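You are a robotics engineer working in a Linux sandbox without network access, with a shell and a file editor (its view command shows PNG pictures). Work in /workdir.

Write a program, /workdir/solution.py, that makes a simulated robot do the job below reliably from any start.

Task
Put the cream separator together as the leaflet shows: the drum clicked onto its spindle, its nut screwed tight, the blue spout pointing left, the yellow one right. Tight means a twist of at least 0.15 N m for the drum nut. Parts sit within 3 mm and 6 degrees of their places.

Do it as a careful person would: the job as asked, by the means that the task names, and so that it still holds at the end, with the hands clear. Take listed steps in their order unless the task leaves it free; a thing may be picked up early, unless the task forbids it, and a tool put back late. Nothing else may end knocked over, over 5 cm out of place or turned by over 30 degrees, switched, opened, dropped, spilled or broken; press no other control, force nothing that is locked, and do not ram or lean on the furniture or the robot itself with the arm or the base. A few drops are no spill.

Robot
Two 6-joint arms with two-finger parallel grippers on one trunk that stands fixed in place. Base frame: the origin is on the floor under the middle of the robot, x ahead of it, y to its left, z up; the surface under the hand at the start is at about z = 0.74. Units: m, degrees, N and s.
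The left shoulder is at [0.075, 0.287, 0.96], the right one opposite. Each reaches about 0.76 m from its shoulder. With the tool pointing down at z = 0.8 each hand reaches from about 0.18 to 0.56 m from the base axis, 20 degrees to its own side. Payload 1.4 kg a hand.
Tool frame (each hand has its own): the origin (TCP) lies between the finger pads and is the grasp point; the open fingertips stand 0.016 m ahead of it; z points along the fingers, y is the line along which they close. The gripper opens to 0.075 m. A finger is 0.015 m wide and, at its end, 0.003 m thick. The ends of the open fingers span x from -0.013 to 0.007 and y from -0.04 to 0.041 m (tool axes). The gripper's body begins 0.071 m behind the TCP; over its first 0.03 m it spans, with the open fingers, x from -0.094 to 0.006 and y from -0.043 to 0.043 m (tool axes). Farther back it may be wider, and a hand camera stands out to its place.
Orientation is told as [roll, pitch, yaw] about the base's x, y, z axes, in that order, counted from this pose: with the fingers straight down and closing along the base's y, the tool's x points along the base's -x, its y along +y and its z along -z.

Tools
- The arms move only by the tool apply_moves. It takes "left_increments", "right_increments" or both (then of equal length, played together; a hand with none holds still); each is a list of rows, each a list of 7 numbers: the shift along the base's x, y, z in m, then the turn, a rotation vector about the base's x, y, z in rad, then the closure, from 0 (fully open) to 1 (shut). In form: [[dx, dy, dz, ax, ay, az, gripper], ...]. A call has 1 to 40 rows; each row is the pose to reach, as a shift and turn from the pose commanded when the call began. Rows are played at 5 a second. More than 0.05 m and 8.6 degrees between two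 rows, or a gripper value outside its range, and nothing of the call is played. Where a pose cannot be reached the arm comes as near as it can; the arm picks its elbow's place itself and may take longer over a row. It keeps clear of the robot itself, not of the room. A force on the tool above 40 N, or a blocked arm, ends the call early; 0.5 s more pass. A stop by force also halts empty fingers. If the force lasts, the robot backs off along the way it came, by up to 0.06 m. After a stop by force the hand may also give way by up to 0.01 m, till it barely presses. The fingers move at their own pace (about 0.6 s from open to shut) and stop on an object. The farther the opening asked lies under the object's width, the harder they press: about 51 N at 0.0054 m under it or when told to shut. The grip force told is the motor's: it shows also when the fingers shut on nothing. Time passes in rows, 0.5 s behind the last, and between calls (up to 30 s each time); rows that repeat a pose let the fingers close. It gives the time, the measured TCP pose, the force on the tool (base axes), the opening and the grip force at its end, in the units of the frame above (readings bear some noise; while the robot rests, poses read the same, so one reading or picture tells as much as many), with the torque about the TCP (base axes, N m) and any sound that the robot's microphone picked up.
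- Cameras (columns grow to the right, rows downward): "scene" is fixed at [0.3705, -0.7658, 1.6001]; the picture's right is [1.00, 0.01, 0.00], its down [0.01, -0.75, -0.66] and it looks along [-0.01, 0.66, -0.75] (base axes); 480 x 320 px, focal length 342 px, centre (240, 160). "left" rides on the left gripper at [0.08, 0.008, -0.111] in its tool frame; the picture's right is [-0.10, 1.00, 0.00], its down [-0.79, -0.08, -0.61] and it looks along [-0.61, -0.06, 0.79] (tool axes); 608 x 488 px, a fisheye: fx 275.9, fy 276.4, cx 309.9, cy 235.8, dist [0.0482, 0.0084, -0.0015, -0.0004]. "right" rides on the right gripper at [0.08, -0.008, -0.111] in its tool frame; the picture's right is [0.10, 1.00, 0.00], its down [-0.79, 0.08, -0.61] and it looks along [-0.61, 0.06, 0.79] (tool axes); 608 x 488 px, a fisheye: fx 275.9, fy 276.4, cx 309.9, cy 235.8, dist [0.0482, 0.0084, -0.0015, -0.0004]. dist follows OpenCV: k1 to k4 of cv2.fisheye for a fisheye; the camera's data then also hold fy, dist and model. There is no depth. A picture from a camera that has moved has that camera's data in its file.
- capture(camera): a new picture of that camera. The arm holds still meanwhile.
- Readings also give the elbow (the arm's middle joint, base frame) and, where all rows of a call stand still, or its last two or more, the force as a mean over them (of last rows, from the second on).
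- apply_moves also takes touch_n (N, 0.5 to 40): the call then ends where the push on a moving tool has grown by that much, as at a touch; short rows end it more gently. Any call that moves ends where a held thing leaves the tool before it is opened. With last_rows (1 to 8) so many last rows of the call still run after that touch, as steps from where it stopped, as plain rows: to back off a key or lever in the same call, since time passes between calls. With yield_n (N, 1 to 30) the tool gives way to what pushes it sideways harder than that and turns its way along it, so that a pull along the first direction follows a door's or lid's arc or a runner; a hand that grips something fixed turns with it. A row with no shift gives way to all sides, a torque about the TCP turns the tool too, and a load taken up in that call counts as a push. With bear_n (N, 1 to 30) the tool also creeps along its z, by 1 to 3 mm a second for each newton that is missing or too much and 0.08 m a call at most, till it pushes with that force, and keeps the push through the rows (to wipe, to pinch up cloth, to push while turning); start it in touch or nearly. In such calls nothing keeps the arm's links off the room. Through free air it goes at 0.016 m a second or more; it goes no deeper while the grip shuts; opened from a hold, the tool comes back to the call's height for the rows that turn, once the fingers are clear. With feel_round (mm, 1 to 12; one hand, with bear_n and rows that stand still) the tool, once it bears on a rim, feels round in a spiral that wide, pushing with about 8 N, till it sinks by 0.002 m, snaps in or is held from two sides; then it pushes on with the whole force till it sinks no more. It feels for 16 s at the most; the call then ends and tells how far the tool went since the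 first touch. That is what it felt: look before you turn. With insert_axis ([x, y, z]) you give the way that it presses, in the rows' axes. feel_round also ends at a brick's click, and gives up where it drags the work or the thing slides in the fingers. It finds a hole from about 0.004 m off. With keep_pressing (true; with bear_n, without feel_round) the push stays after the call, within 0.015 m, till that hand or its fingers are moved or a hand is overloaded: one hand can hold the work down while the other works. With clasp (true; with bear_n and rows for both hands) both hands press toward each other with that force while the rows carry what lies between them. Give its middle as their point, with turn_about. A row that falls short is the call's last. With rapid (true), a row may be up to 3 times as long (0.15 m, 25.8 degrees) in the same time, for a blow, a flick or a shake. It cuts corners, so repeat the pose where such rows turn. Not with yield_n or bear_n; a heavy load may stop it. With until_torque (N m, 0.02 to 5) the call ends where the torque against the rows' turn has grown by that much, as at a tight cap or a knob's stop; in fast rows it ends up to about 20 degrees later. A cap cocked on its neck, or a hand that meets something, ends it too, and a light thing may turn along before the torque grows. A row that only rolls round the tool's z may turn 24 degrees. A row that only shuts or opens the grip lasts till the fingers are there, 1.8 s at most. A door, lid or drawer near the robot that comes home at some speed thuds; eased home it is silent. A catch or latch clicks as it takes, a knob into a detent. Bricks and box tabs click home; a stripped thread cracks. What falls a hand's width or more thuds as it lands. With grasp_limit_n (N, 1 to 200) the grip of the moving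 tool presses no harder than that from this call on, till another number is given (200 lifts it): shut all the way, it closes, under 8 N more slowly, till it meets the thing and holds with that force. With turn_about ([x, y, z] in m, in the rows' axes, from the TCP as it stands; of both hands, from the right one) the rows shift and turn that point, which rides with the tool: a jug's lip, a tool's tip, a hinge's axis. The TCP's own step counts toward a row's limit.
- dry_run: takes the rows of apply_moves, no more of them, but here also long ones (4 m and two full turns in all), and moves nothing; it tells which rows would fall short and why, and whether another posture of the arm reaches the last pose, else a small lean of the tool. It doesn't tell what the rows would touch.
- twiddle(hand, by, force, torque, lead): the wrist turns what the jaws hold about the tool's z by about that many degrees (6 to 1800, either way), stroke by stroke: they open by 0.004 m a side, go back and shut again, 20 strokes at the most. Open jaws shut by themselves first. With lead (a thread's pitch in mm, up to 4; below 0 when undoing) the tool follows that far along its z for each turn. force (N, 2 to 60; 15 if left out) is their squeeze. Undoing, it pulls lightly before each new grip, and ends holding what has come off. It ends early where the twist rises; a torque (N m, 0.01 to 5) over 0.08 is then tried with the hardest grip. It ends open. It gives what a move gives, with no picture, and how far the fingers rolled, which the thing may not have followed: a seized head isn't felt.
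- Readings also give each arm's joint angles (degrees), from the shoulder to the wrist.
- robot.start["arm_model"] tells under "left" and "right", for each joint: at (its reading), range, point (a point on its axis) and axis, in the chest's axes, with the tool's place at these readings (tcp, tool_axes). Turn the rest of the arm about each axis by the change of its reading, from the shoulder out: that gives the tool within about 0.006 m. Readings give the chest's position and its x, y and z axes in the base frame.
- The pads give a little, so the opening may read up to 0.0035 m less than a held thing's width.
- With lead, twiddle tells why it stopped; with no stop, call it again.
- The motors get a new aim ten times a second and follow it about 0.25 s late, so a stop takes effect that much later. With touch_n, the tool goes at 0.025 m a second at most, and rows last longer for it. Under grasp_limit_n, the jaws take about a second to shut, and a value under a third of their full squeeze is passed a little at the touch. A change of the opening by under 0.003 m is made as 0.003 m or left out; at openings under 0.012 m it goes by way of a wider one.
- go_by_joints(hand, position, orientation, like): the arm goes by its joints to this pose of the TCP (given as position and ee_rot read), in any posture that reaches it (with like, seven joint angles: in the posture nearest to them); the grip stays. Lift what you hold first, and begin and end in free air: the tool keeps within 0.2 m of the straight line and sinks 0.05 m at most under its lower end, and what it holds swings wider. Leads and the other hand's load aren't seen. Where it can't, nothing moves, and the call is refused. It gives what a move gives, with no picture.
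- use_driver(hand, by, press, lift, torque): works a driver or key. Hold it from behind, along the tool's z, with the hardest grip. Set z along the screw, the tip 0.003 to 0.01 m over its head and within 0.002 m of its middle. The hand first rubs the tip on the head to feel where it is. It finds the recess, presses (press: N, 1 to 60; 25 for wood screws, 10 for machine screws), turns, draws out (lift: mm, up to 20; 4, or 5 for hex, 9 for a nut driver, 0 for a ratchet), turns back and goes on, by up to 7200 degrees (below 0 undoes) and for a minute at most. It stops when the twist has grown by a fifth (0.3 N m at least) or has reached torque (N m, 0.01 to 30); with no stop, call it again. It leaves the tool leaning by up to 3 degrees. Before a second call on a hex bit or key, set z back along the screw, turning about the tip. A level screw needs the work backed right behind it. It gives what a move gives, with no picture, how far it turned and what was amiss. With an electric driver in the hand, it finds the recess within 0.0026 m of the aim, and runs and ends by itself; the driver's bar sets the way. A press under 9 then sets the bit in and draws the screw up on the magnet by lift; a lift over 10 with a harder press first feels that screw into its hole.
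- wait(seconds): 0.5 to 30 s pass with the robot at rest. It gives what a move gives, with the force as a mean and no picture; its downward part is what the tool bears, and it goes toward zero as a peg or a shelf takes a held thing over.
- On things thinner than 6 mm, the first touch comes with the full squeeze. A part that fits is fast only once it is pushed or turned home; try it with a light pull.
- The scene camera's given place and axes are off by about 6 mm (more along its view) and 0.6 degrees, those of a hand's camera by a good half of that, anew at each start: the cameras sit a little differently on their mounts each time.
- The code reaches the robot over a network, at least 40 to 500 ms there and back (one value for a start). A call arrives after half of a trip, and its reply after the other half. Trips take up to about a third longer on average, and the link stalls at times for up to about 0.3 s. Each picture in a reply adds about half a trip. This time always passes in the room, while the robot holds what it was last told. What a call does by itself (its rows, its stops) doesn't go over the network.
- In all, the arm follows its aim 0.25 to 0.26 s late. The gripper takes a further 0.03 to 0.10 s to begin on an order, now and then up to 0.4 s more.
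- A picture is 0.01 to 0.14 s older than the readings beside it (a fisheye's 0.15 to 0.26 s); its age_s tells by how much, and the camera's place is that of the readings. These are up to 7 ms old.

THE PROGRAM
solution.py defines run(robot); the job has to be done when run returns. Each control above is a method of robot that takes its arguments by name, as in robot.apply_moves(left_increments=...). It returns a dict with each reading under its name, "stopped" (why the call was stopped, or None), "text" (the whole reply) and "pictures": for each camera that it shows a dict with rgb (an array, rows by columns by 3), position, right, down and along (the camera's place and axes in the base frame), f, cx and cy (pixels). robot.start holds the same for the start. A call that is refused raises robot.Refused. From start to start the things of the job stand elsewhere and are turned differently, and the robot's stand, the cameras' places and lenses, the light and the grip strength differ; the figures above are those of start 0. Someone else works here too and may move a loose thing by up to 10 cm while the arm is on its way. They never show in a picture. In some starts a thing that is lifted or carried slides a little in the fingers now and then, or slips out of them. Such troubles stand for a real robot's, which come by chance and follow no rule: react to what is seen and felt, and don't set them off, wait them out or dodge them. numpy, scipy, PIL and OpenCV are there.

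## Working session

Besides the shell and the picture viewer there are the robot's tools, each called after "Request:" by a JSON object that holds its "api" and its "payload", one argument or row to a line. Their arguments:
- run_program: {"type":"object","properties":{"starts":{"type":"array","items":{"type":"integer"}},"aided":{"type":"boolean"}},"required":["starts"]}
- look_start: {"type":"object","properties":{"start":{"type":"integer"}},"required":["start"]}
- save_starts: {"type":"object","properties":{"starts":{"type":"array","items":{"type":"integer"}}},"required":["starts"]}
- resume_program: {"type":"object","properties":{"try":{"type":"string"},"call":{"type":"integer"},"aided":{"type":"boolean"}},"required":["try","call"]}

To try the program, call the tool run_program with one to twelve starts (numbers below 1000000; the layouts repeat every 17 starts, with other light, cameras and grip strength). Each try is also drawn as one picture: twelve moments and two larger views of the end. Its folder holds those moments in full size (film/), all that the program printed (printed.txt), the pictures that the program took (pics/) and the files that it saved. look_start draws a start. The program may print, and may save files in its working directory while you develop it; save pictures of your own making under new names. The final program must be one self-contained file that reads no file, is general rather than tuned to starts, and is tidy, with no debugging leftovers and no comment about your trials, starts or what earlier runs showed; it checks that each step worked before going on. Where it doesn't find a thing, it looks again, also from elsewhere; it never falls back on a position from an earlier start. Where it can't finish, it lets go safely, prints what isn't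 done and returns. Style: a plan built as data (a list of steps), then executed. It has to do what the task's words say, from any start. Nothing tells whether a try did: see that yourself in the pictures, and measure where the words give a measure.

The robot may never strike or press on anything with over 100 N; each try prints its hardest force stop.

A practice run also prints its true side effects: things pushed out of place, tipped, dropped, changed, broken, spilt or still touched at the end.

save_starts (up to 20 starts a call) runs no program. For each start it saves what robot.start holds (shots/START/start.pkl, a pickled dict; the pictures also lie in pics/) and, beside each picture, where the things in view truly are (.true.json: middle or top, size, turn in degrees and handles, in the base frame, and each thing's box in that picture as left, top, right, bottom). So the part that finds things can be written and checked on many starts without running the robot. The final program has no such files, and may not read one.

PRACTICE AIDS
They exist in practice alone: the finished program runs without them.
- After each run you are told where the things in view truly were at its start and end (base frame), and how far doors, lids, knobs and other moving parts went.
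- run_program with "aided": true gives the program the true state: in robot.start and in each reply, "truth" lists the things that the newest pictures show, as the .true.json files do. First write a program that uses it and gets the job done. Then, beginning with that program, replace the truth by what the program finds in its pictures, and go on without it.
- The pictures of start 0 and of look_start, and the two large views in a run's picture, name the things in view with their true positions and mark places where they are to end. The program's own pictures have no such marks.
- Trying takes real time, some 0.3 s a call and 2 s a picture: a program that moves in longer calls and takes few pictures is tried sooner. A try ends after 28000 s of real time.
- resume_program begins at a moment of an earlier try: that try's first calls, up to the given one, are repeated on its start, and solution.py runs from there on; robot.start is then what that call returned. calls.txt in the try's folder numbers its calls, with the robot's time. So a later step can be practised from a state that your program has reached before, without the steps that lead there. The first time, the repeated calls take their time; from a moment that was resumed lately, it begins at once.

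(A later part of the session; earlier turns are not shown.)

```bash
cd /workdir && cp final_063.py solution.py && wc -l solution.py src/*.py && cat src/i_job.py
```

```text
  2580 solution.py
   192 src/a_geometry.py
   224 src/b_shapes.py
   202 src/c_picture.py
   242 src/d_belief.py
   127 src/e_room.py
   184 src/f_finding.py
   241 src/g_rig.py
   409 src/h_planning.py
   759 src/i_job.py
  5160 total


# ---------------------------------------------------------------- the job


@dataclass(frozen=True)
class Part:
    """A part to fit, in mm: its foot's height over the table when seated, and lifts above that seat."""

    kind: str
    seat: float
    clear: float  # the lift at which it passes over all that is built so far
    gates: tuple  # the lifts at which a snug fit begins
    bore: float = 0  # the height of those fits in the part
    drop: float = 0  # the lift at which the fingers let go
    aim: float = 0.7  # how exactly it is aimed
    bite: float = 3.2  # how far past a gate it surely is in
    rubs: tuple = (2.5, 4)  # how far it may be rubbed about on a rim
    on: str = "base"  # the part whose axis it shares
    mass: float = 0.03  # in kg
    yaw: float = 0
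    finish: str = None  # what makes it fast


SKIM = Part("skim spout", 87.3, clear=102, gates=(12.5, 5.5), aim=1, rubs=(), yaw=90)
CREAM = Part("cream spout", 131.3, clear=58, gates=(5.5,), aim=1, rubs=(), yaw=-90)
CHAMBER = Part("float chamber", 175.3, clear=22, gates=(5.5,), aim=1, rubs=())
FLOAT = Part("milk float", 184, clear=39, gates=(5,), drop=1.5, bite=2.6, rubs=(), on="float chamber")
TANK = Part("milk tank", 205.2, clear=24, gates=(6.5,), aim=1, rubs=(), mass=0.2)
STOPPER = Part("tank stopper", 213.2, clear=31, gates=(17.8,), aim=1, rubs=(), on="milk tank", finish="plug")
PLAN = [
    ("fit", Part("drum bottom", 89, clear=24, gates=(10.3,), drop=1, mass=0.2, finish="click")),
    *[("fit", Part("cone disc", 105.3 + 3.5 * i, clear=82 - 3.5 * i, gates=(55.7 - 3.5 * i, 41.2 - 3.5 * i), bore=16,
                   drop=max(9 - 3.5 * i, 2))) for i in range(6)],
    ("fit", Part("top disc", 126.3, clear=61, gates=(34.7, 20.2), bore=16, drop=2)),
    ("fit", Part("drum hood", 105.3, clear=84, gates=(16.7,), bore=55)),
    ("fit", Part("drum nut", 163.3, clear=26, gates=(13.7,), bite=2.3, finish="screw")),
    *[("keep_in_reach", part) for part in (FLOAT, CREAM, CHAMBER, TANK)],
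    ("fit", SKIM),
    ("fit", CREAM),
    ("aim", SKIM),
    ("aim", CREAM),
    ("fit", CHAMBER),
    ("fit", FLOAT),
    ("fit", TANK),
    ("fit", STOPPER),
    ("aim", SKIM),
    ("aim", CREAM),
    ("centre", STOPPER),
    ("aim", SKIM),
    ("aim", CREAM),
]
THREAD_PITCH = 1.5
LIKELY, SURE = 0.36, 0.58
PUSHES = (15, 20, 25, 30, 35)
IN_REACH = np.minimum(*(norm(GRID - shoulder(hand)[:2]) for hand in SIDE)) < 0.8
# Where the left hand looks from first, as x, y, z, yaw and pitch; the right one mirrors it.
VIEWS = [(0.27, 0.30, 1.0, 0, 0), (0.22, 0.12, 0.99, -15, 0), (0.36, 0.2, 1.0, -70, 10),
         (0.33, 0.12, 0.97, 30, 0), (0.30, 0.0, 0.97, -20, 10), (0.44, 0.02, 1.0, -55, 22),
         (0.50, 0.22, 1.0, -15, 22), (0.48, 0.44, 1.0, 10, 22), (0.30, 0.48, 0.99, 35, 5)]
VIEW_OFFSETS = [(0, 0, 0, 0, 0), (-0.03, 0.03, 0.01, 8, 5), (-0.02, -0.02, -0.01, -8, 8)]
PARKED = (0.22, 0.52, 1.03, 55, 15)
SEARCH_ORDER = [SPOUTS + ("milk tank", "float chamber", "top disc", "milk float"),
                ("cone disc", "drum hood", "drum bottom", "tank stopper", "drum nut")]


def mirrored(hand, view):
    x, y, z, yaw, pitch = view
    return frame([x, y * SIDE[hand], z], pointing(yaw * DEG * SIDE[hand], pitch * DEG))


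def leaning(thing):
    """How a thing rests with one side on the board's edge, as a tilt and its origin's height."""
    tilt = np.arctan2(BOARD - TABLE, 1.6 * thing.body.radius)
    return tilt, TABLE + thing.body.radius * np.sin(tilt)


def usual_rests(thing):
    """How a thing may rest before anyone has touched it."""
    if thing.kind in ON_PEGS:
        return [(0, PEG_SEAT)]
    if thing.kind == "tank stopper":
        return [(0, BOARD)]
    if thing.kind == "drum nut":
        return [(0, TABLE), (0, BOARD)]
    return [(tilt, TABLE + height) for tilt, height in thing.body.rests()
            if tilt == 0 or thing.kind == "drum bottom" and 100 * DEG < tilt < 130 * DEG]


def rests_on(thing, floor):
    """Every way in which a thing may lie on a flat top. The nut and the float are the same either way up."""
    return [(tilt, floor + height) for tilt, height in thing.body.rests()
            if tilt < 170 * DEG or thing.kind not in ("drum nut", "milk float")]


class Job:
    def __init__(self, robot):
        self.rig = Rig(robot, ["base"] + [part.kind for action, part in PLAN if action == "fit"])
        self.room = Room()
        self.troubles = Trouble, robot.Refused, ValueError
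        self.parked = set()
        self.shunned = {hand: [] for hand in SIDE}
        self.grasp = self.hand = None

    @property
    def belief(self):
        return self.rig.belief

    @property
    def planner(self):
        return Planner(self.belief, self.room, self.shunned)

    def seat_of(self, part, lift=0, spin=np.eye(4)):
        base, under = self.belief.one("base").pose, self.belief.one(part.on)
        aside = (under.pose - base)[:3, 3] * [1, 1, 0] if under.fitted else 0
        return shifted(base, aside) @ frame((part.seat + lift) * MM * Z, turn(part.yaw * DEG * Z)) @ spin

    def lifted(self, thing, part):
        """How many millimetres a thing is over its seat."""
        return (self.belief.where(thing) - self.seat_of(part))[2, 3] / MM

    def on_stack(self, thing):
        return norm((self.belief.where(thing) - self.belief.one("base").pose)[:2, 3]) < 30 * MM

    def stacked(self):
        """The fitted parts that make the outside of the separator; they lie loose on each other."""
        things = [self.belief.one(part.kind) for part in (SKIM, CREAM, CHAMBER, TANK, STOPPER)]
        return [thing for thing in things if thing.fitted]

    # ---- seeing

    def survey(self):
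        """Looks over the table with both hands, from other places if need be, and finds everything."""
        rig = self.rig
        for hand in SIDE:
            rig.anchor(hand)
        rig.move("right", [joints_for("right", mirrored("right", PARKED))], BRISK)
        for offset in VIEW_OFFSETS:
            pictures = []
            for hand in SIDE:
                for view in VIEWS:
                    rig.move(hand, [joints_for(hand, mirrored(hand, np.add(view, offset)))], BRISK)
                    pictures.append(rig.picture(hand))
                rig.move(hand, [joints_for(hand, mirrored(hand, PARKED))], BRISK)
                self.parked.add(hand)
            try:
                self.chart(pictures)
                break
            except Trouble as trouble:
                print(f"Looking again: {trouble}")
                rig.belief, self.room = Belief([thing.kind for thing in self.belief.things]), Room()
                rig.take(rig.reply)
        else:
            raise Trouble("the separator's base and peg board were not found")
        for thing in self.belief.things:
            if thing.pose is None:
                self.search(thing)

    def chart(self, pictures):
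        """Finds the base, the table and the parts in the pictures of a survey."""
        readings = self.belief.readings
        belief = self.rig.belief = find_base(self.belief, pictures)
        self.room.map_table(belief, pictures)
        for kinds in SEARCH_ORDER:
            allowed = (self.room.to_edge > 0) & IN_REACH & ((self.room.to_tall > 0) | (kinds is SEARCH_ORDER[0]))
            for kind in kinds:
                for thing in belief.all(kind):
                    rests = usual_rests(thing) + [leaning(thing)] * (kind == "drum nut")
                    guess = next(guesses_on_table(belief, pictures, thing, rests, allowed, by_hue=True), None)
                    if not guess or guess.merit < 0.5:
                        guess = best_of([guess] * bool(guess) + self.guesses_by_outline(pictures, thing, allowed))
                    if guess:
                        belief.suppose(thing, guess.pose, guess.deviations)
            sweep(belief, pictures, sorted(belief.known(), key=lambda thing: -thing.body.radius))
            self.room.map_table(belief, pictures)
        self.room.map_board(belief)
        belief.follow(readings)

    def guesses_by_outline(self, pictures, thing, allowed):
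        """Glare can wash a hue out. The outline alone then has to do, away from the leaflet's lines."""
        allowed = allowed & (self.room.to_tall > 30 * MM)
        return list(guesses_on_table(self.belief, pictures, thing, usual_rests(thing), allowed, by_hue=False))

    def guesses_anyhow(self, pictures, thing, allowed):
        """Where a thing may lie in any way. Odd ways count less, unless the board's edge props it."""
        beside = self.room.beside_board(level(TABLE)).reshape(allowed.shape)
        at_edge = (beside > -10 * MM) & (beside < thing.body.radius + 10 * MM)
        ways = [(usual_rests(thing), allowed), ([leaning(thing)], at_edge),
                (rests_on(thing, TABLE), beside > 0), (rests_on(thing, BOARD), beside < 0)]
        for odd, (rests, cells) in enumerate(ways):
            for guess in guesses_on_table(self.belief, pictures, thing, rests, allowed & cells, by_hue=True):
                if not self.room.buries(thing, guess.pose):
                    unlikely = odd and not self.room.props(thing, guess.pose)
                    yield replace(guess, merit=0.8 * guess.merit) if unlikely else guess

    def look(self, hand, wanted=None):
        """Takes a picture and fits all that it shows; gives the things that fit. A held one may have slid."""
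        belief, fitting = self.belief, set()
        picture = self.picture = self.rig.picture(hand)
        belief.attend(picture)
        belief.see_fingers(picture)
        for thing in sorted(belief.known(), key=lambda thing: (thing.kind != "base", -thing.body.radius)):
            if thing.kind != "base":
                belief.loosen(thing, spread(0.3, 0.3, 0.4, 0.4) if thing.holder else spread(0.1, 0.02, 0.02, 0.05))
            quality = belief.see(picture, thing) or 0
            for slide in (3, 7, 12) if thing.holder == hand else ():
                if quality < 0.55:
                    belief.slide(thing, slide)
                    quality = belief.see(picture, thing) or 0
            if quality < LEAST_QUALITY and not thing.holder and not thing.fitted:
                if thing is wanted or not thing.faint and in_plain_view(belief, picture, thing):
                    belief.loosen(thing, spread(3, 1.5, 2, 4))
                    quality, thing.missed = belief.see(picture, thing) or 0, True
            if quality >= LEAST_QUALITY:
                fitting.add(thing)
                thing.missed = False
        return fitting

    def confirm(self, hand, thing):
        """Checks that a thing is where it should be. If the stand hides it, a look from elsewhere has to do."""
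        if thing not in self.look(hand, thing):
            skin = carry(self.belief.where(thing), thing.body.skin(8 * MM))
            if not (behind_stand(self.picture.eye, skin).mean() > 0.3 and (thing.faint or thing.holder)):
                raise Trouble(f"the {thing.kind} is not where it was")
            thing.missed = False

    def check_stack(self):
        """Checks in the last picture that the stacked parts are still there."""
        belief, picture = self.belief, self.picture

        def gone(thing):
            return in_plain_view(belief, picture, thing) and (belief.see(picture, thing, np.inf) or 0) < 0.2

        for thing in filter(gone, self.stacked()):
            self.jostled()
            if gone(thing):
                raise Trouble(f"the {thing.kind} has left its place")

    def wide_views(self, place):
        """The survey's views that are free now, as hands and tool poses, those nearest to a place first."""
        views = []
        for hand, view in product(SIDE, VIEWS):
            tools = np.array([shifted(mirrored(hand, view), height * Z) for height in (0, 0.07)])
            views += [(hand, tool) for tool in tools[self.planner.free_views(hand, tools)][:1]]
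        return sorted(views, key=lambda view: norm(place - carry(view[1], np.array([-0.03, 0, 0.22]))))

    def photograph(self, views):
        """Pictures from those of these views that the arms can get to."""
        pictures = []
        for hand, tool in sorted(views, key=lambda view: view[0] != self.hand):
            with suppress(Trouble):
                self.travel(hand, tool)
                self.rig.set_opening(hand, OPEN)
                self.look(hand)
                pictures.append(self.picture)
        return pictures

    def guesses_round(self, place, within, pictures, thing, part, last):
        """Where a thing may be near a place, the likeliest first: on the table, at its last pose, or on the stack."""
        if not pictures:
            return []
        allowed = (self.room.to_edge > 0) & IN_REACH & (norm(GRID - place[:2]) < within)
        guesses = list(self.guesses_anyhow(pictures, thing, allowed))
        if last is not None and norm(carry(last, thing.middle) - place) < within:
            guesses += weigh(self.belief, pictures, thing, last, spread(3, 2, 4, 4))
        if part and norm((place - self.seat_of(part)[:3, 3])[:2]) < within / 2:
            guesses += guesses_over(self.belief, pictures, thing, self.seat_of(part), part.clear * MM)
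        return sorted(guesses or self.guesses_by_outline(pictures, thing, allowed), key=lambda guess: -guess.merit)

    def search(self, thing, part=None):
        """Looks for a thing round where it was last, then farther off. A doubtful find gets a closer look."""
        last, thing.pose, pictures, refuted = thing.pose, None, [], []
        place = self.belief.one("base").pose[:3, 3] if last is None else carry(last, thing.middle)
        wide = self.wide_views(place)
        for views, within in ((self.planner.viewpoints(thing, place), 0.15), (wide[:4], 0.3), (wide[4:], 2)):
            pictures += self.photograph(views)
            for guess in self.guesses_round(place, within, pictures, thing, part, last)[:3]:
                middle, closest = carry(guess.pose, thing.middle), pictures
                if any(norm(middle - wrong) < 20 * MM for wrong in refuted):
                    continue
                if guess.merit < SURE and norm(middle - place) > 30 * MM:
                    closest = self.photograph(self.planner.viewpoints(thing, middle))
                    guess = best_of(self.guesses_round(middle, 30 * MM, closest, thing, part, guess.pose))
                if guess and guess.merit > LIKELY:
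                    self.belief.suppose(thing, guess.pose, guess.deviations)
                    sweep(self.belief, closest, [thing])
                    thing.missed, thing.faint = False, norm(carry(thing.pose, thing.middle) - place) < 4 * MM
                    return
                refuted.append(middle)

    def doubted(self):
< truncated lines 304-455 >
...ef point():
            return carry(self.belief.where(thing), bore)

        for _ in range(3):
            miss = point() + rig.sinking(hand, point(), (point() - gate)[2])[1] - gate
            if norm(miss) < part.aim * MM:
                break
            rig.move(hand, [rig.joints(hand) + rig.swing(hand, point(), -miss)], SLOW)
        down, _ = rig.sinking(hand, point(), (point() - gate)[2] + 7 * MM)
        rig.move(hand, [rig.joints(hand) + down], SLOW, free=False)
        for reach in (*rubs, None):
            if (point() - gate)[2] < -part.bite * MM:
                return True
            if reach:
                rig.rub(hand, point(), gate - point(), reach * MM)
        return False

    def insert(self, thing, part):
        """Lowers a held part onto the stack."""
        rig, hand = self.rig, thing.holder
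        low = self.seat_of(part, part.drop)
        goal = self.planner.best_spin(thing, low, (part.clear - part.drop) * MM, rig.width(hand) + PLAY)
        if goal is None:
            raise Trouble(f"the {thing.kind} can't be fitted as it is held")

        def tool(lift):
            return self.seat_of(part, lift, inverse(low) @ goal) @ inverse(thing.pose)

        self.shunned[hand].append(tool(part.drop))
        rig.sounds = ""
        self.travel(hand, tool(part.clear), tool(part.drop))
        self.confirm(hand, thing)
        self.check_stack()
        for gate in part.gates:
            for attempt, beyond in enumerate((0, 1.5, -1.5, 0)):
                if attempt or self.lifted(thing, part) > gate + 11:
                    rig.glide(hand, tool(gate + 8))
                    self.confirm(hand, thing)
                if self.pass_gate(thing, part, gate, beyond, part.rubs or (1.5,) * (attempt == 3)):
                    break
            else:
                raise Trouble(f"the {thing.kind} does not go in")
        if self.lifted(thing, part) > part.drop + 1.5 or part.kind in SPOUTS:
            rig.glide(hand, tool(part.drop - 1), CALM, free=False)
        self.shunned[hand].pop()

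    def engaged(self, thing, part):
        """Whether a part is so far into its thread or plug hole that it must not be pulled up again."""
        return part.finish in ("screw", "plug") and self.on_stack(thing) and self.lifted(thing, part) < 11.5

    def seated(self, thing, part):
        error = difference(self.belief.where(thing), self.seat_of(part))
        return norm(error[:3]) < 2.5 * MM and angle_between(self.belief.where(thing)[:3, 2], Z) < 3 * DEG

    def seat_as_turned(self, thing, part, lift=0):
        """A thing's pose on the stack's axis at this lift, turned as it is."""
        turned = heading(self.belief.where(thing)[:, 0]) - heading(self.seat_of(part)[:, 0])
        return self.seat_of(part, lift, frame(rotation=turn(turned * Z)))

    def release(self, thing, part):
        """Lets a part go on the stack, and checks that it sits in its place."""
        self.let_go(self.hand, thing, self.seat_as_turned(thing, part), (part.clear - part.drop) * MM, 0.7)
        if part.finish:
            return
        self.confirm(self.hand, thing)
        if not self.seated(thing, part):
            thing.missed = True
            raise Trouble(f"the {thing.kind} does not sit right")

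    def push(self, thing, part, force):
        goal = self.seat_as_turned(thing, part, max(self.lifted(thing, part) - 4, 0))
        self.rig.press(thing.holder, goal @ inverse(thing.pose), force)

    def click(self, thing, part):
        """Presses the drum home, with a steeper grip if the hand leans too far to push."""
        if "snap" not in self.rig.sounds and angle_between(self.belief.tool(thing.holder)[:3, 2], -Z) > 32 * DEG:
            self.let_go(thing.holder, thing, self.belief.where(thing), LIFT)
            self.confirm(self.hand, thing)
            self.take(thing, self.planner.steepest(thing))
        for force in PUSHES[1:]:
            if "snap" not in self.rig.sounds:
                self.push(thing, part, force)
        if "snap" not in self.rig.sounds:
            raise Trouble("the drum does not click")

    def jostled(self):
        """Allows that the parts stacked on the base have shifted in their play."""
        for thing in self.stacked():
            self.belief.loosen(thing, spread(1.5, 0, 0, 0))

    def tank_miss(self):
        """The shift that would bring the tank over the base."""
        return (self.belief.one("base").pose - self.belief.one(TANK.kind).pose)[:3, 3] * [1, 1, 0]

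    def steer_tank(self, hand):
        """Draws the tank over the base by the stopper, which the hand holds."""
        for _ in range(3):
            self.jostled()
            self.look(hand)
            if norm(self.tank_miss()) < 1.3 * MM:
                return
            self.rig.urge(hand, shifted(self.belief.tool(hand), self.tank_miss()), np.eye(3)[:, :2], 0.9 * MM)

    def plug(self, thing, part):
        """Pushes the stopper ever harder, till it is down; one that is all but down gets one push more."""
        for force in PUSHES:
            before = self.lifted(thing, part)
            self.push(thing, part, force)
            self.jostled()
            if self.lifted(thing, part) < 3.5:
                self.confirm(thing.holder, thing)
                if self.lifted(thing, part) < 0.8 or before < 2:
                    break
        if self.lifted(thing, part) > 2.5:
            raise Trouble("the stopper does not go home")
        self.steer_tank(thing.holder)

    def straighten(self, thing, part):
        """Looks at the whole stack from the side; if the tank is off the base's axis, draws it there."""
        if thing.holder:
            self.let_go(thing.holder, thing, self.belief.where(thing), LIFT)
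        for _ in range(3):
            self.jostled()
            self.photograph(self.planner.side_views(self.seat_of(CREAM, 20)[:3, 3]))
            self.check_stack()
            if norm(self.tank_miss()) < 2.2 * MM:
                return
            self.take(thing, self.planner.steepest(thing))
            self.steer_tank(self.hand)
            self.let_go(self.hand, thing, self.belief.where(thing), LIFT)
        raise Trouble("the tank does not stand over the base")

    def screw(self, thing, part):
        """Runs the nut down stroke by stroke with a light grip, and tightens it in short turns with a firm one.

        It is tight when two short turns in a row have met the full twist.
        """
        rig, hand, felt = self.rig, thing.holder, [0]

        def carried(tool, angles, sink=0):
            return [nudged(tool, np.r_[0, 0, -sink, 0, 0, angle], self.seat_of(part)[:3, 3]) for angle in angles]

        def grip(pitch):
            pad = self.seat_of(part, self.lifted(thing, part) + 13)[:3, 3]
            rotation = pointing(heading(pad - shoulder(hand)), pitch)
            return frame(pad - rotation @ PAD, rotation)

        def arc(tool):
            return self.planner.longest_arc(hand, tool, self.seat_of(part)[:3, 3])

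        def merit(pitch):
            return min(np.ptp(arc(grip(pitch))), 170 * DEG) - 0.7 * pitch

        start = self.belief.tool(hand)
        rig.wind(hand, carried(start, np.linspace(0, max(arc(start)[0], -90 * DEG), 14), 2 * MM))
        started = self.seat_of(part, np.clip(self.lifted(thing, part), 0, 10))
        self.belief.suppose(thing, started, spread(0.3, 1.5, 1, 0.1))
        pitch = max(np.arange(15, 50, 5) * DEG, key=merit)
        last, first = arc(grip(pitch))
        angle = wrap(heading(-self.belief.tool(hand)[:3, 0]) - heading(-grip(pitch)[:3, 0]))
        for _ in range(int(10 * 2 * np.pi / max(first - last, 60 * DEG))):
            rig.set_opening(hand, 44 * MM)
            back = carried(grip(pitch), np.linspace(angle, first, 12))
            rig.move(hand, [self.belief.joints_to(hand, tool) for tool in back], BRISK)
            self.confirm(hand, thing)
            near, angle = self.lifted(thing, part) < 1, last
            rig.set_opening(hand, 0, FIRM_GRIP if near else LIGHT_GRIP)
            angles = np.linspace(0, last - first, int((first - last) / (7 * DEG)) + 2)
            tools = carried(self.belief.tool(hand), angles, 2 * MM)
            rows = 2 if near else len(tools)
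            for row in range(0, len(tools) - 1, rows):
                felt.append(rig.wind(hand, tools[row:row + rows + 1]))
                if near and min(felt[-2:]) > TIGHT:
                    return
            sunk = min(THREAD_PITCH * (first - last) / (2 * np.pi), self.lifted(thing, part))
            thing.pose = shifted(thing.pose, -sunk * MM * Z)
            self.belief.loosen(thing, spread(0.1, 0.4, 0.5, 0))
        raise Trouble("the nut does not come tight")

    def assemble(self, thing, part):
        """Puts a thing in its place."""
        if not thing.holder:
            self.find_lost(thing, part)
            if self.seated(thing, part) and not part.finish:
                return
            if self.engaged(thing, part):
                self.take(thing, self.planner.steepest(thing))
            else:
                self.fetch(thing, part)
        if not self.engaged(thing, part):
            self.insert(thing, part)
        if part.finish:
            getattr(self, part.finish)(thing, part)
        self.release(thing, part)

    def put_aside(self, thing, part):
        """Moves a thing to a free place if the stack will be in the way when its turn comes."""
        if thing.holder:
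            self.set_down(thing, self.planner.stages(thing))
        self.find_lost(thing, part)
        seats = {step.kind: self.seat_of(step) for action, step in PLAN[:PLAN.index(("fit", part))] if action == "fit"}
        later = [body for other in self.belief.known() if other is not thing
                 for body in other.bodies(other.pose if other.fitted else seats.get(other.kind, other.pose))]
        grasp = self.planner.transfer(thing, self.seat_of(part, part.drop), (part.clear - part.drop) * MM, later)
        if grasp and grasp.stage is not None:
            self.take(thing, grasp)
            self.lift(thing, part)
            self.confirm(grasp.hand, thing)
            self.set_down(thing, chain([grasp.stage], self.planner.stages(thing)))

    def swing(self, thing, part):
        """Looks at a spout's nozzle from close by; if it is off its direction, swings it there between the fingers."""
        rig, grasp = self.rig, self.planner.fork(thing)
        allowed = (4 if self.belief.one("milk tank").fitted else 2.5) * DEG
        self.approach(thing, grasp)
        for _ in range(4):
            self.look(grasp.hand)
            self.belief.suppose(thing, find_yaw(self.belief, [self.picture], thing), spread(0.5, 0.5, 0.5, 2))
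            self.confirm(grasp.hand, thing)
            if abs(difference(thing.pose, self.seat_of(part))[5]) < allowed:
                return
            self.straddle(thing, grasp)
            rig.set_opening(grasp.hand, (grasp.grip.width + 1) * MM, LIGHT_GRIP)
            goal = self.seat_of(part) @ grasp.pose
            rig.urge(grasp.hand, goal, goal[:3, 1:2], MM)
            self.let_go(grasp.hand, thing, self.seat_of(part), LIFT)
        raise Trouble(f"the {thing.kind} does not point its way")

    def recover(self, thing, part, regrip):
        """Gets the hand clear after a trouble, with the thing if it still has it."""
        hand = self.hand
        if thing.holder and not self.holds(hand):
            self.belief.suppose(thing, self.belief.where(thing), spread(5, 5, 5, 5))
            self.rig.servos[hand].mass, thing.missed = 0, True
        if thing.holder and self.engaged(thing, part):
            self.let_go(hand, thing, self.belief.where(thing), LIFT)
        elif thing.holder:
            self.lift(thing, part)
            if thing not in self.look(hand, thing) or regrip:
                self.set_down(thing, self.planner.stages(thing))
        elif hand and hand not in self.parked:
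            if self.rig.closure[hand] == 1:
                self.rig.set_opening(hand, self.rig.width(hand) + 1.5 * PLAY)
            self.get_clear(hand, LIFT * (self.belief.tool(hand)[2, 3] < SAFE_HEIGHT))

    def persist(self, work, thing, part, tries=8):
        """Does a piece of work, trying anew after each trouble."""
        for attempt in range(tries):
            with suppress(*self.troubles):
                if attempt:
                    self.recover(thing, part, regrip=attempt % 2 == 0)
            try:
                work(thing, part)
                self.shunned = {hand: [] for hand in SIDE}
                return
            except self.troubles as trouble:
                print(f"{part.kind}: {trouble}")
        raise Trouble(f"the {part.kind} failed {tries} times")

    # ---- the plan's actions

    def fit(self, part):
        loose = [thing for thing in self.belief.all(part.kind) if not thing.fitted]
        thing = min(loose, key=lambda thing: thing.pose is None)
        self.persist(self.assemble, thing, part)
        thing.fitted = True

    def keep_in_reach(self, part):
        thing = self.belief.one(part.kind)
        try:
            self.persist(self.put_aside, thing, part, tries=3)
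        except Trouble:
            self.recover(thing, part, regrip=True)

    def aim(self, part):
        self.persist(self.swing, self.belief.one(part.kind), part)

    def centre(self, part):
        self.persist(self.straighten, self.belief.one(part.kind), part, tries=3)

    def withdraw(self):
        """Puts down what is still held and takes both hands clear."""
        for hand in sorted(SIDE, key=lambda hand: hand != self.hand):
            thing = self.belief.held(hand)
            with suppress(*self.troubles):
                if thing and self.holds(hand):
                    self.set_down(thing, self.planner.stages(thing))
            with suppress(*self.troubles):
                if thing and thing.holder:
                    self.unload(thing)
            with suppress(*self.troubles):
                self.park(hand)

    def unload(self, thing):
        """Lowers a held thing straight onto whatever is under it and lets it go."""
        hand, bodies = thing.holder, self.belief.bodies(but=thing)
        skin = carry(self.belief.where(thing), thing.body.skin(8 * MM))
        depth = next(depth for depth in np.arange(0, 1, 2 * MM)
                     if self.room.gap(skin - (depth + 2 * MM) * Z, bodies).min() < 0)
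        with suppress(*self.troubles):
            self.rise(hand, -depth)
        self.let_go(hand, thing, self.belief.where(thing), LIFT)


def run(robot):
    job, steps = Job(robot), list(PLAN)
    try:
        job.survey()
        while steps:
            action, part = steps[0]
            getattr(job, action)(part)
            steps.pop(0)
        print("The separator is assembled.")
    except job.troubles as trouble:
        print(f"Stopped: {trouble}. Not done: " + ", ".join(f"{action} the {part.kind}" for action, part in steps))
    finally:
        job.withdraw()
```

```bash
cd /workdir && sed -n 300,460p src/i_job.py
```

```text
    # ---- moving

    def park(self, hand):
        if hand not in self.parked:
            self.go(hand, mirrored(hand, PARKED))
            self.parked.add(hand)

    def travel(self, hand, tool, beyond=None):
        """Goes to a tool pose with the other arm out of the way."""
        self.park(OTHER[hand])
        self.parked.discard(hand)
        self.go(hand, tool, beyond)

    def go(self, hand, tool, beyond=None):
        """Takes a clear path to a tool pose, if the robot finds it in reach, and the pose beyond it too."""
        self.hand, further = hand, [] if beyond is None else [self.belief.joints_to(hand, beyond)]
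        self.get_clear(hand)
        for path, _ in zip(self.planner.paths(hand, tool), range(4)):
            postures = [self.belief.joints_to(hand, pose) for pose in tool_at(hand, path)]
            if self.rig.reaches(hand, postures + further):
                self.rig.move(hand, postures, BRISK)
                if self.belief.held(hand):
                    self.belief.slide(self.belief.held(hand), 1)
                return
        raise Trouble(f"the {hand} arm finds no clear way")

    def rise(self, hand, height):
        """Takes the tool straight up or down; at the end of the arm's reach, it leans a little or goes less far."""
        tool = self.belief.tool(hand)
        sideways = unit(np.cross(Z, tool[:3, 3] - shoulder(hand)))
        for share, lean in product((1, 0.6, 0.3), (0, -3, 3, -7, 7)):
            goal = nudged(tool, np.r_[share * height * Z, lean * DEG * sideways], tool[:3, 3])
            if joint_room(self.belief.joints_to(hand, goal)) > 0.5 * DEG:
                return self.rig.glide(hand, goal)

    def get_clear(self, hand, least=0):
        if height := max(least, self.planner.freeing_rise(hand)):
            self.rise(hand, height)

    # ---- handling

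    def approach(self, thing, grasp):
        """Brings the open fingers over a grasp."""
        if not grasp:
            thing.missed = True
            raise Trouble(f"the {thing.kind} can't be gripped where it is")
        hand, tool, self.grasp = grasp.hand, thing.pose @ grasp.pose, grasp
        self.shunned[hand].append(tool)
        self.rig.set_opening(hand, grasp.grip.opening * MM)
        self.travel(hand, self.planner.hover(hand, tool, max(50 * MM, TABLE + 95 * MM - tool[2, 3])), tool)

    def straddle(self, thing, grasp):
        """Lowers the open fingers round a thing, and checks that nothing holds the hand up."""
        rig, hand = self.rig, grasp.hand
        rig.glide(hand, shifted(thing.pose @ grasp.pose, NEAR * Z))
        self.confirm(hand, thing)
        rig.glide(hand, thing.pose @ grasp.pose, SLOW)
        for _ in range(2):
            tool = self.belief.tool(hand)[:3, 3]
            if norm(shift := (thing.pose @ grasp.pose)[:3, 3] - tool) > 1.2 * MM:
                rig.nudge(hand, tool, shift)
        if (self.belief.tool(hand) - thing.pose @ grasp.pose)[2, 3] > 4 * MM:
            raise Trouble(f"the hand does not get down to the {thing.kind}")

    def take(self, thing, grasp):
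        """Grips a thing where it stands: lightly at first, and fully if the fingers have come to its width.

        A thin wall gets the full grip at once, as the gripper can't tighten on it by degrees.
        """
        self.approach(thing, grasp)
        self.confirm(grasp.hand, thing)
        if any(norm((other.pose - thing.pose)[:2, 3]) < 0.3 for other in self.doubted()):
            raise Trouble("something nearby has moved")
        self.straddle(thing, grasp)
        for force in (FULL_GRIP,) if grasp.grip.width < 6 else (LIGHT_GRIP, FULL_GRIP):
            self.rig.set_opening(grasp.hand, 0, force)
            if not self.holds(grasp.hand):
                thing.missed = True
                raise Trouble(f"the fingers did not close on the {thing.kind}")
        self.shunned[grasp.hand].pop()
        self.belief.suppose(thing, thing.pose, spread(1.5, 1.5, 2.5, 2.5), grasp.hand)

    def holds(self, hand):
        width = self.grasp.grip.width * MM
        return max(width - 5 * MM, 0.5 * MM) < self.rig.width(hand) < width + 4 * MM

    def lift(self, thing, part):
        """Lifts a held thing straight off the stack or its peg, or from the table and out from under other things."""
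        hand, pose = thing.holder, self.belief.where(thing)
        self.rig.servos[hand].mass = part.mass
        height = carry(pose, thing.body.skin(8 * MM))[:, 2].min() - TABLE
        if self.on_stack(thing):
            self.rise(hand, max(part.clear - self.lifted(thing, part), 5) * MM)
        elif height < 7 * MM:
            self.rig.move(hand, [self.belief.joints_to(hand, way) for way in self.planner.way_up(hand)], CALM)
        elif height < LIFT + 10 * MM:
            self.rise(hand, LIFT + 18 * MM - height)

    def let_go(self, hand, thing, rests_at, rise, doubt=2):
        """Opens the fingers and takes the hand away upward."""
        self.rig.set_opening(hand, self.rig.width(hand) + PLAY + 1.5 * MM)
        self.belief.suppose(thing, rests_at, spread(doubt, doubt, doubt, 3))
        self.rig.servos[hand].mass = 0
        self.get_clear(hand, rise)

    def set_down(self, thing, stages):
        """Puts a held thing on the table, at the first of these poses that the hand can reach."""
        hand = thing.holder
        stages = (self.planner.best_spin(thing, stage, LIFT, self.rig.width(hand) + PLAY) for stage in stages)
        stage = next((stage for stage in stages if stage is not None), None)
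        if stage is None:
            raise Trouble(f"the {thing.kind} can't be put down as it is held")
        self.travel(hand, shifted(stage, LIFT * Z) @ inverse(thing.pose), stage @ inverse(thing.pose))
        self.look(hand, thing)
        self.rig.glide(hand, shifted(stage, 6 * MM * Z) @ inverse(thing.pose))
        self.rig.glide(hand, shifted(stage, -2 * MM * Z) @ inverse(thing.pose), SLOW, free=False)
        self.let_go(hand, thing, self.belief.where(thing), LIFT)
        self.confirm(hand, thing)

    def fetch(self, thing, part):
        """Gets a thing into a hand that can fit it, with a change of grip on the table if need be."""
        for _ in range(3):
            self.take(thing, self.planner.transfer(thing, self.seat_of(part, part.drop), (part.clear - part.drop) * MM))
            self.lift(thing, part)
            self.confirm(self.hand, thing)
            if self.grasp.stage is None:
                return
            self.set_down(thing, chain([self.grasp.stage], self.planner.stages(thing)))
        raise Trouble(f"no good grip on the {thing.kind} was found")

    # ---- fitting

    def pass_gate(self, thing, part, lift, beyond, rubs):
        """Lowers a held part a little way into a snug fit; True if it went in.

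        It aims so many millimetres beyond the fit, along the camera's view, which tells distance worst.
        On a rim, it rubs the part about by these reaches.
        """
        rig, hand, bore = self.rig, thing.holder, part.bore * MM * Z
        gate = carry(self.seat_of(part, lift), bore)
        gate += beyond * MM * unit((gate - self.picture.eye) * [1, 1, 0])

        def point():
            return carry(self.belief.where(thing), bore)

        for _ in range(3):
            miss = point() + rig.sinking(hand, point(), (point() - gate)[2])[1] - gate
            if norm(miss) < part.aim * MM:
                break
            rig.move(hand, [rig.joints(hand) + rig.swing(hand, point(), -miss)], SLOW)
        down, _ = rig.sinking(hand, point(), (point() - gate)[2] + 7 * MM)
        rig.move(hand, [rig.joints(hand) + down], SLOW, free=False)
        for reach in (*rubs, None):
            if (point() - gate)[2] < -part.bite * MM:
                return True
            if reach:
                rig.rub(hand, point(), gate - point(), reach * MM)
        return False

    def insert(self, thing, part):
```

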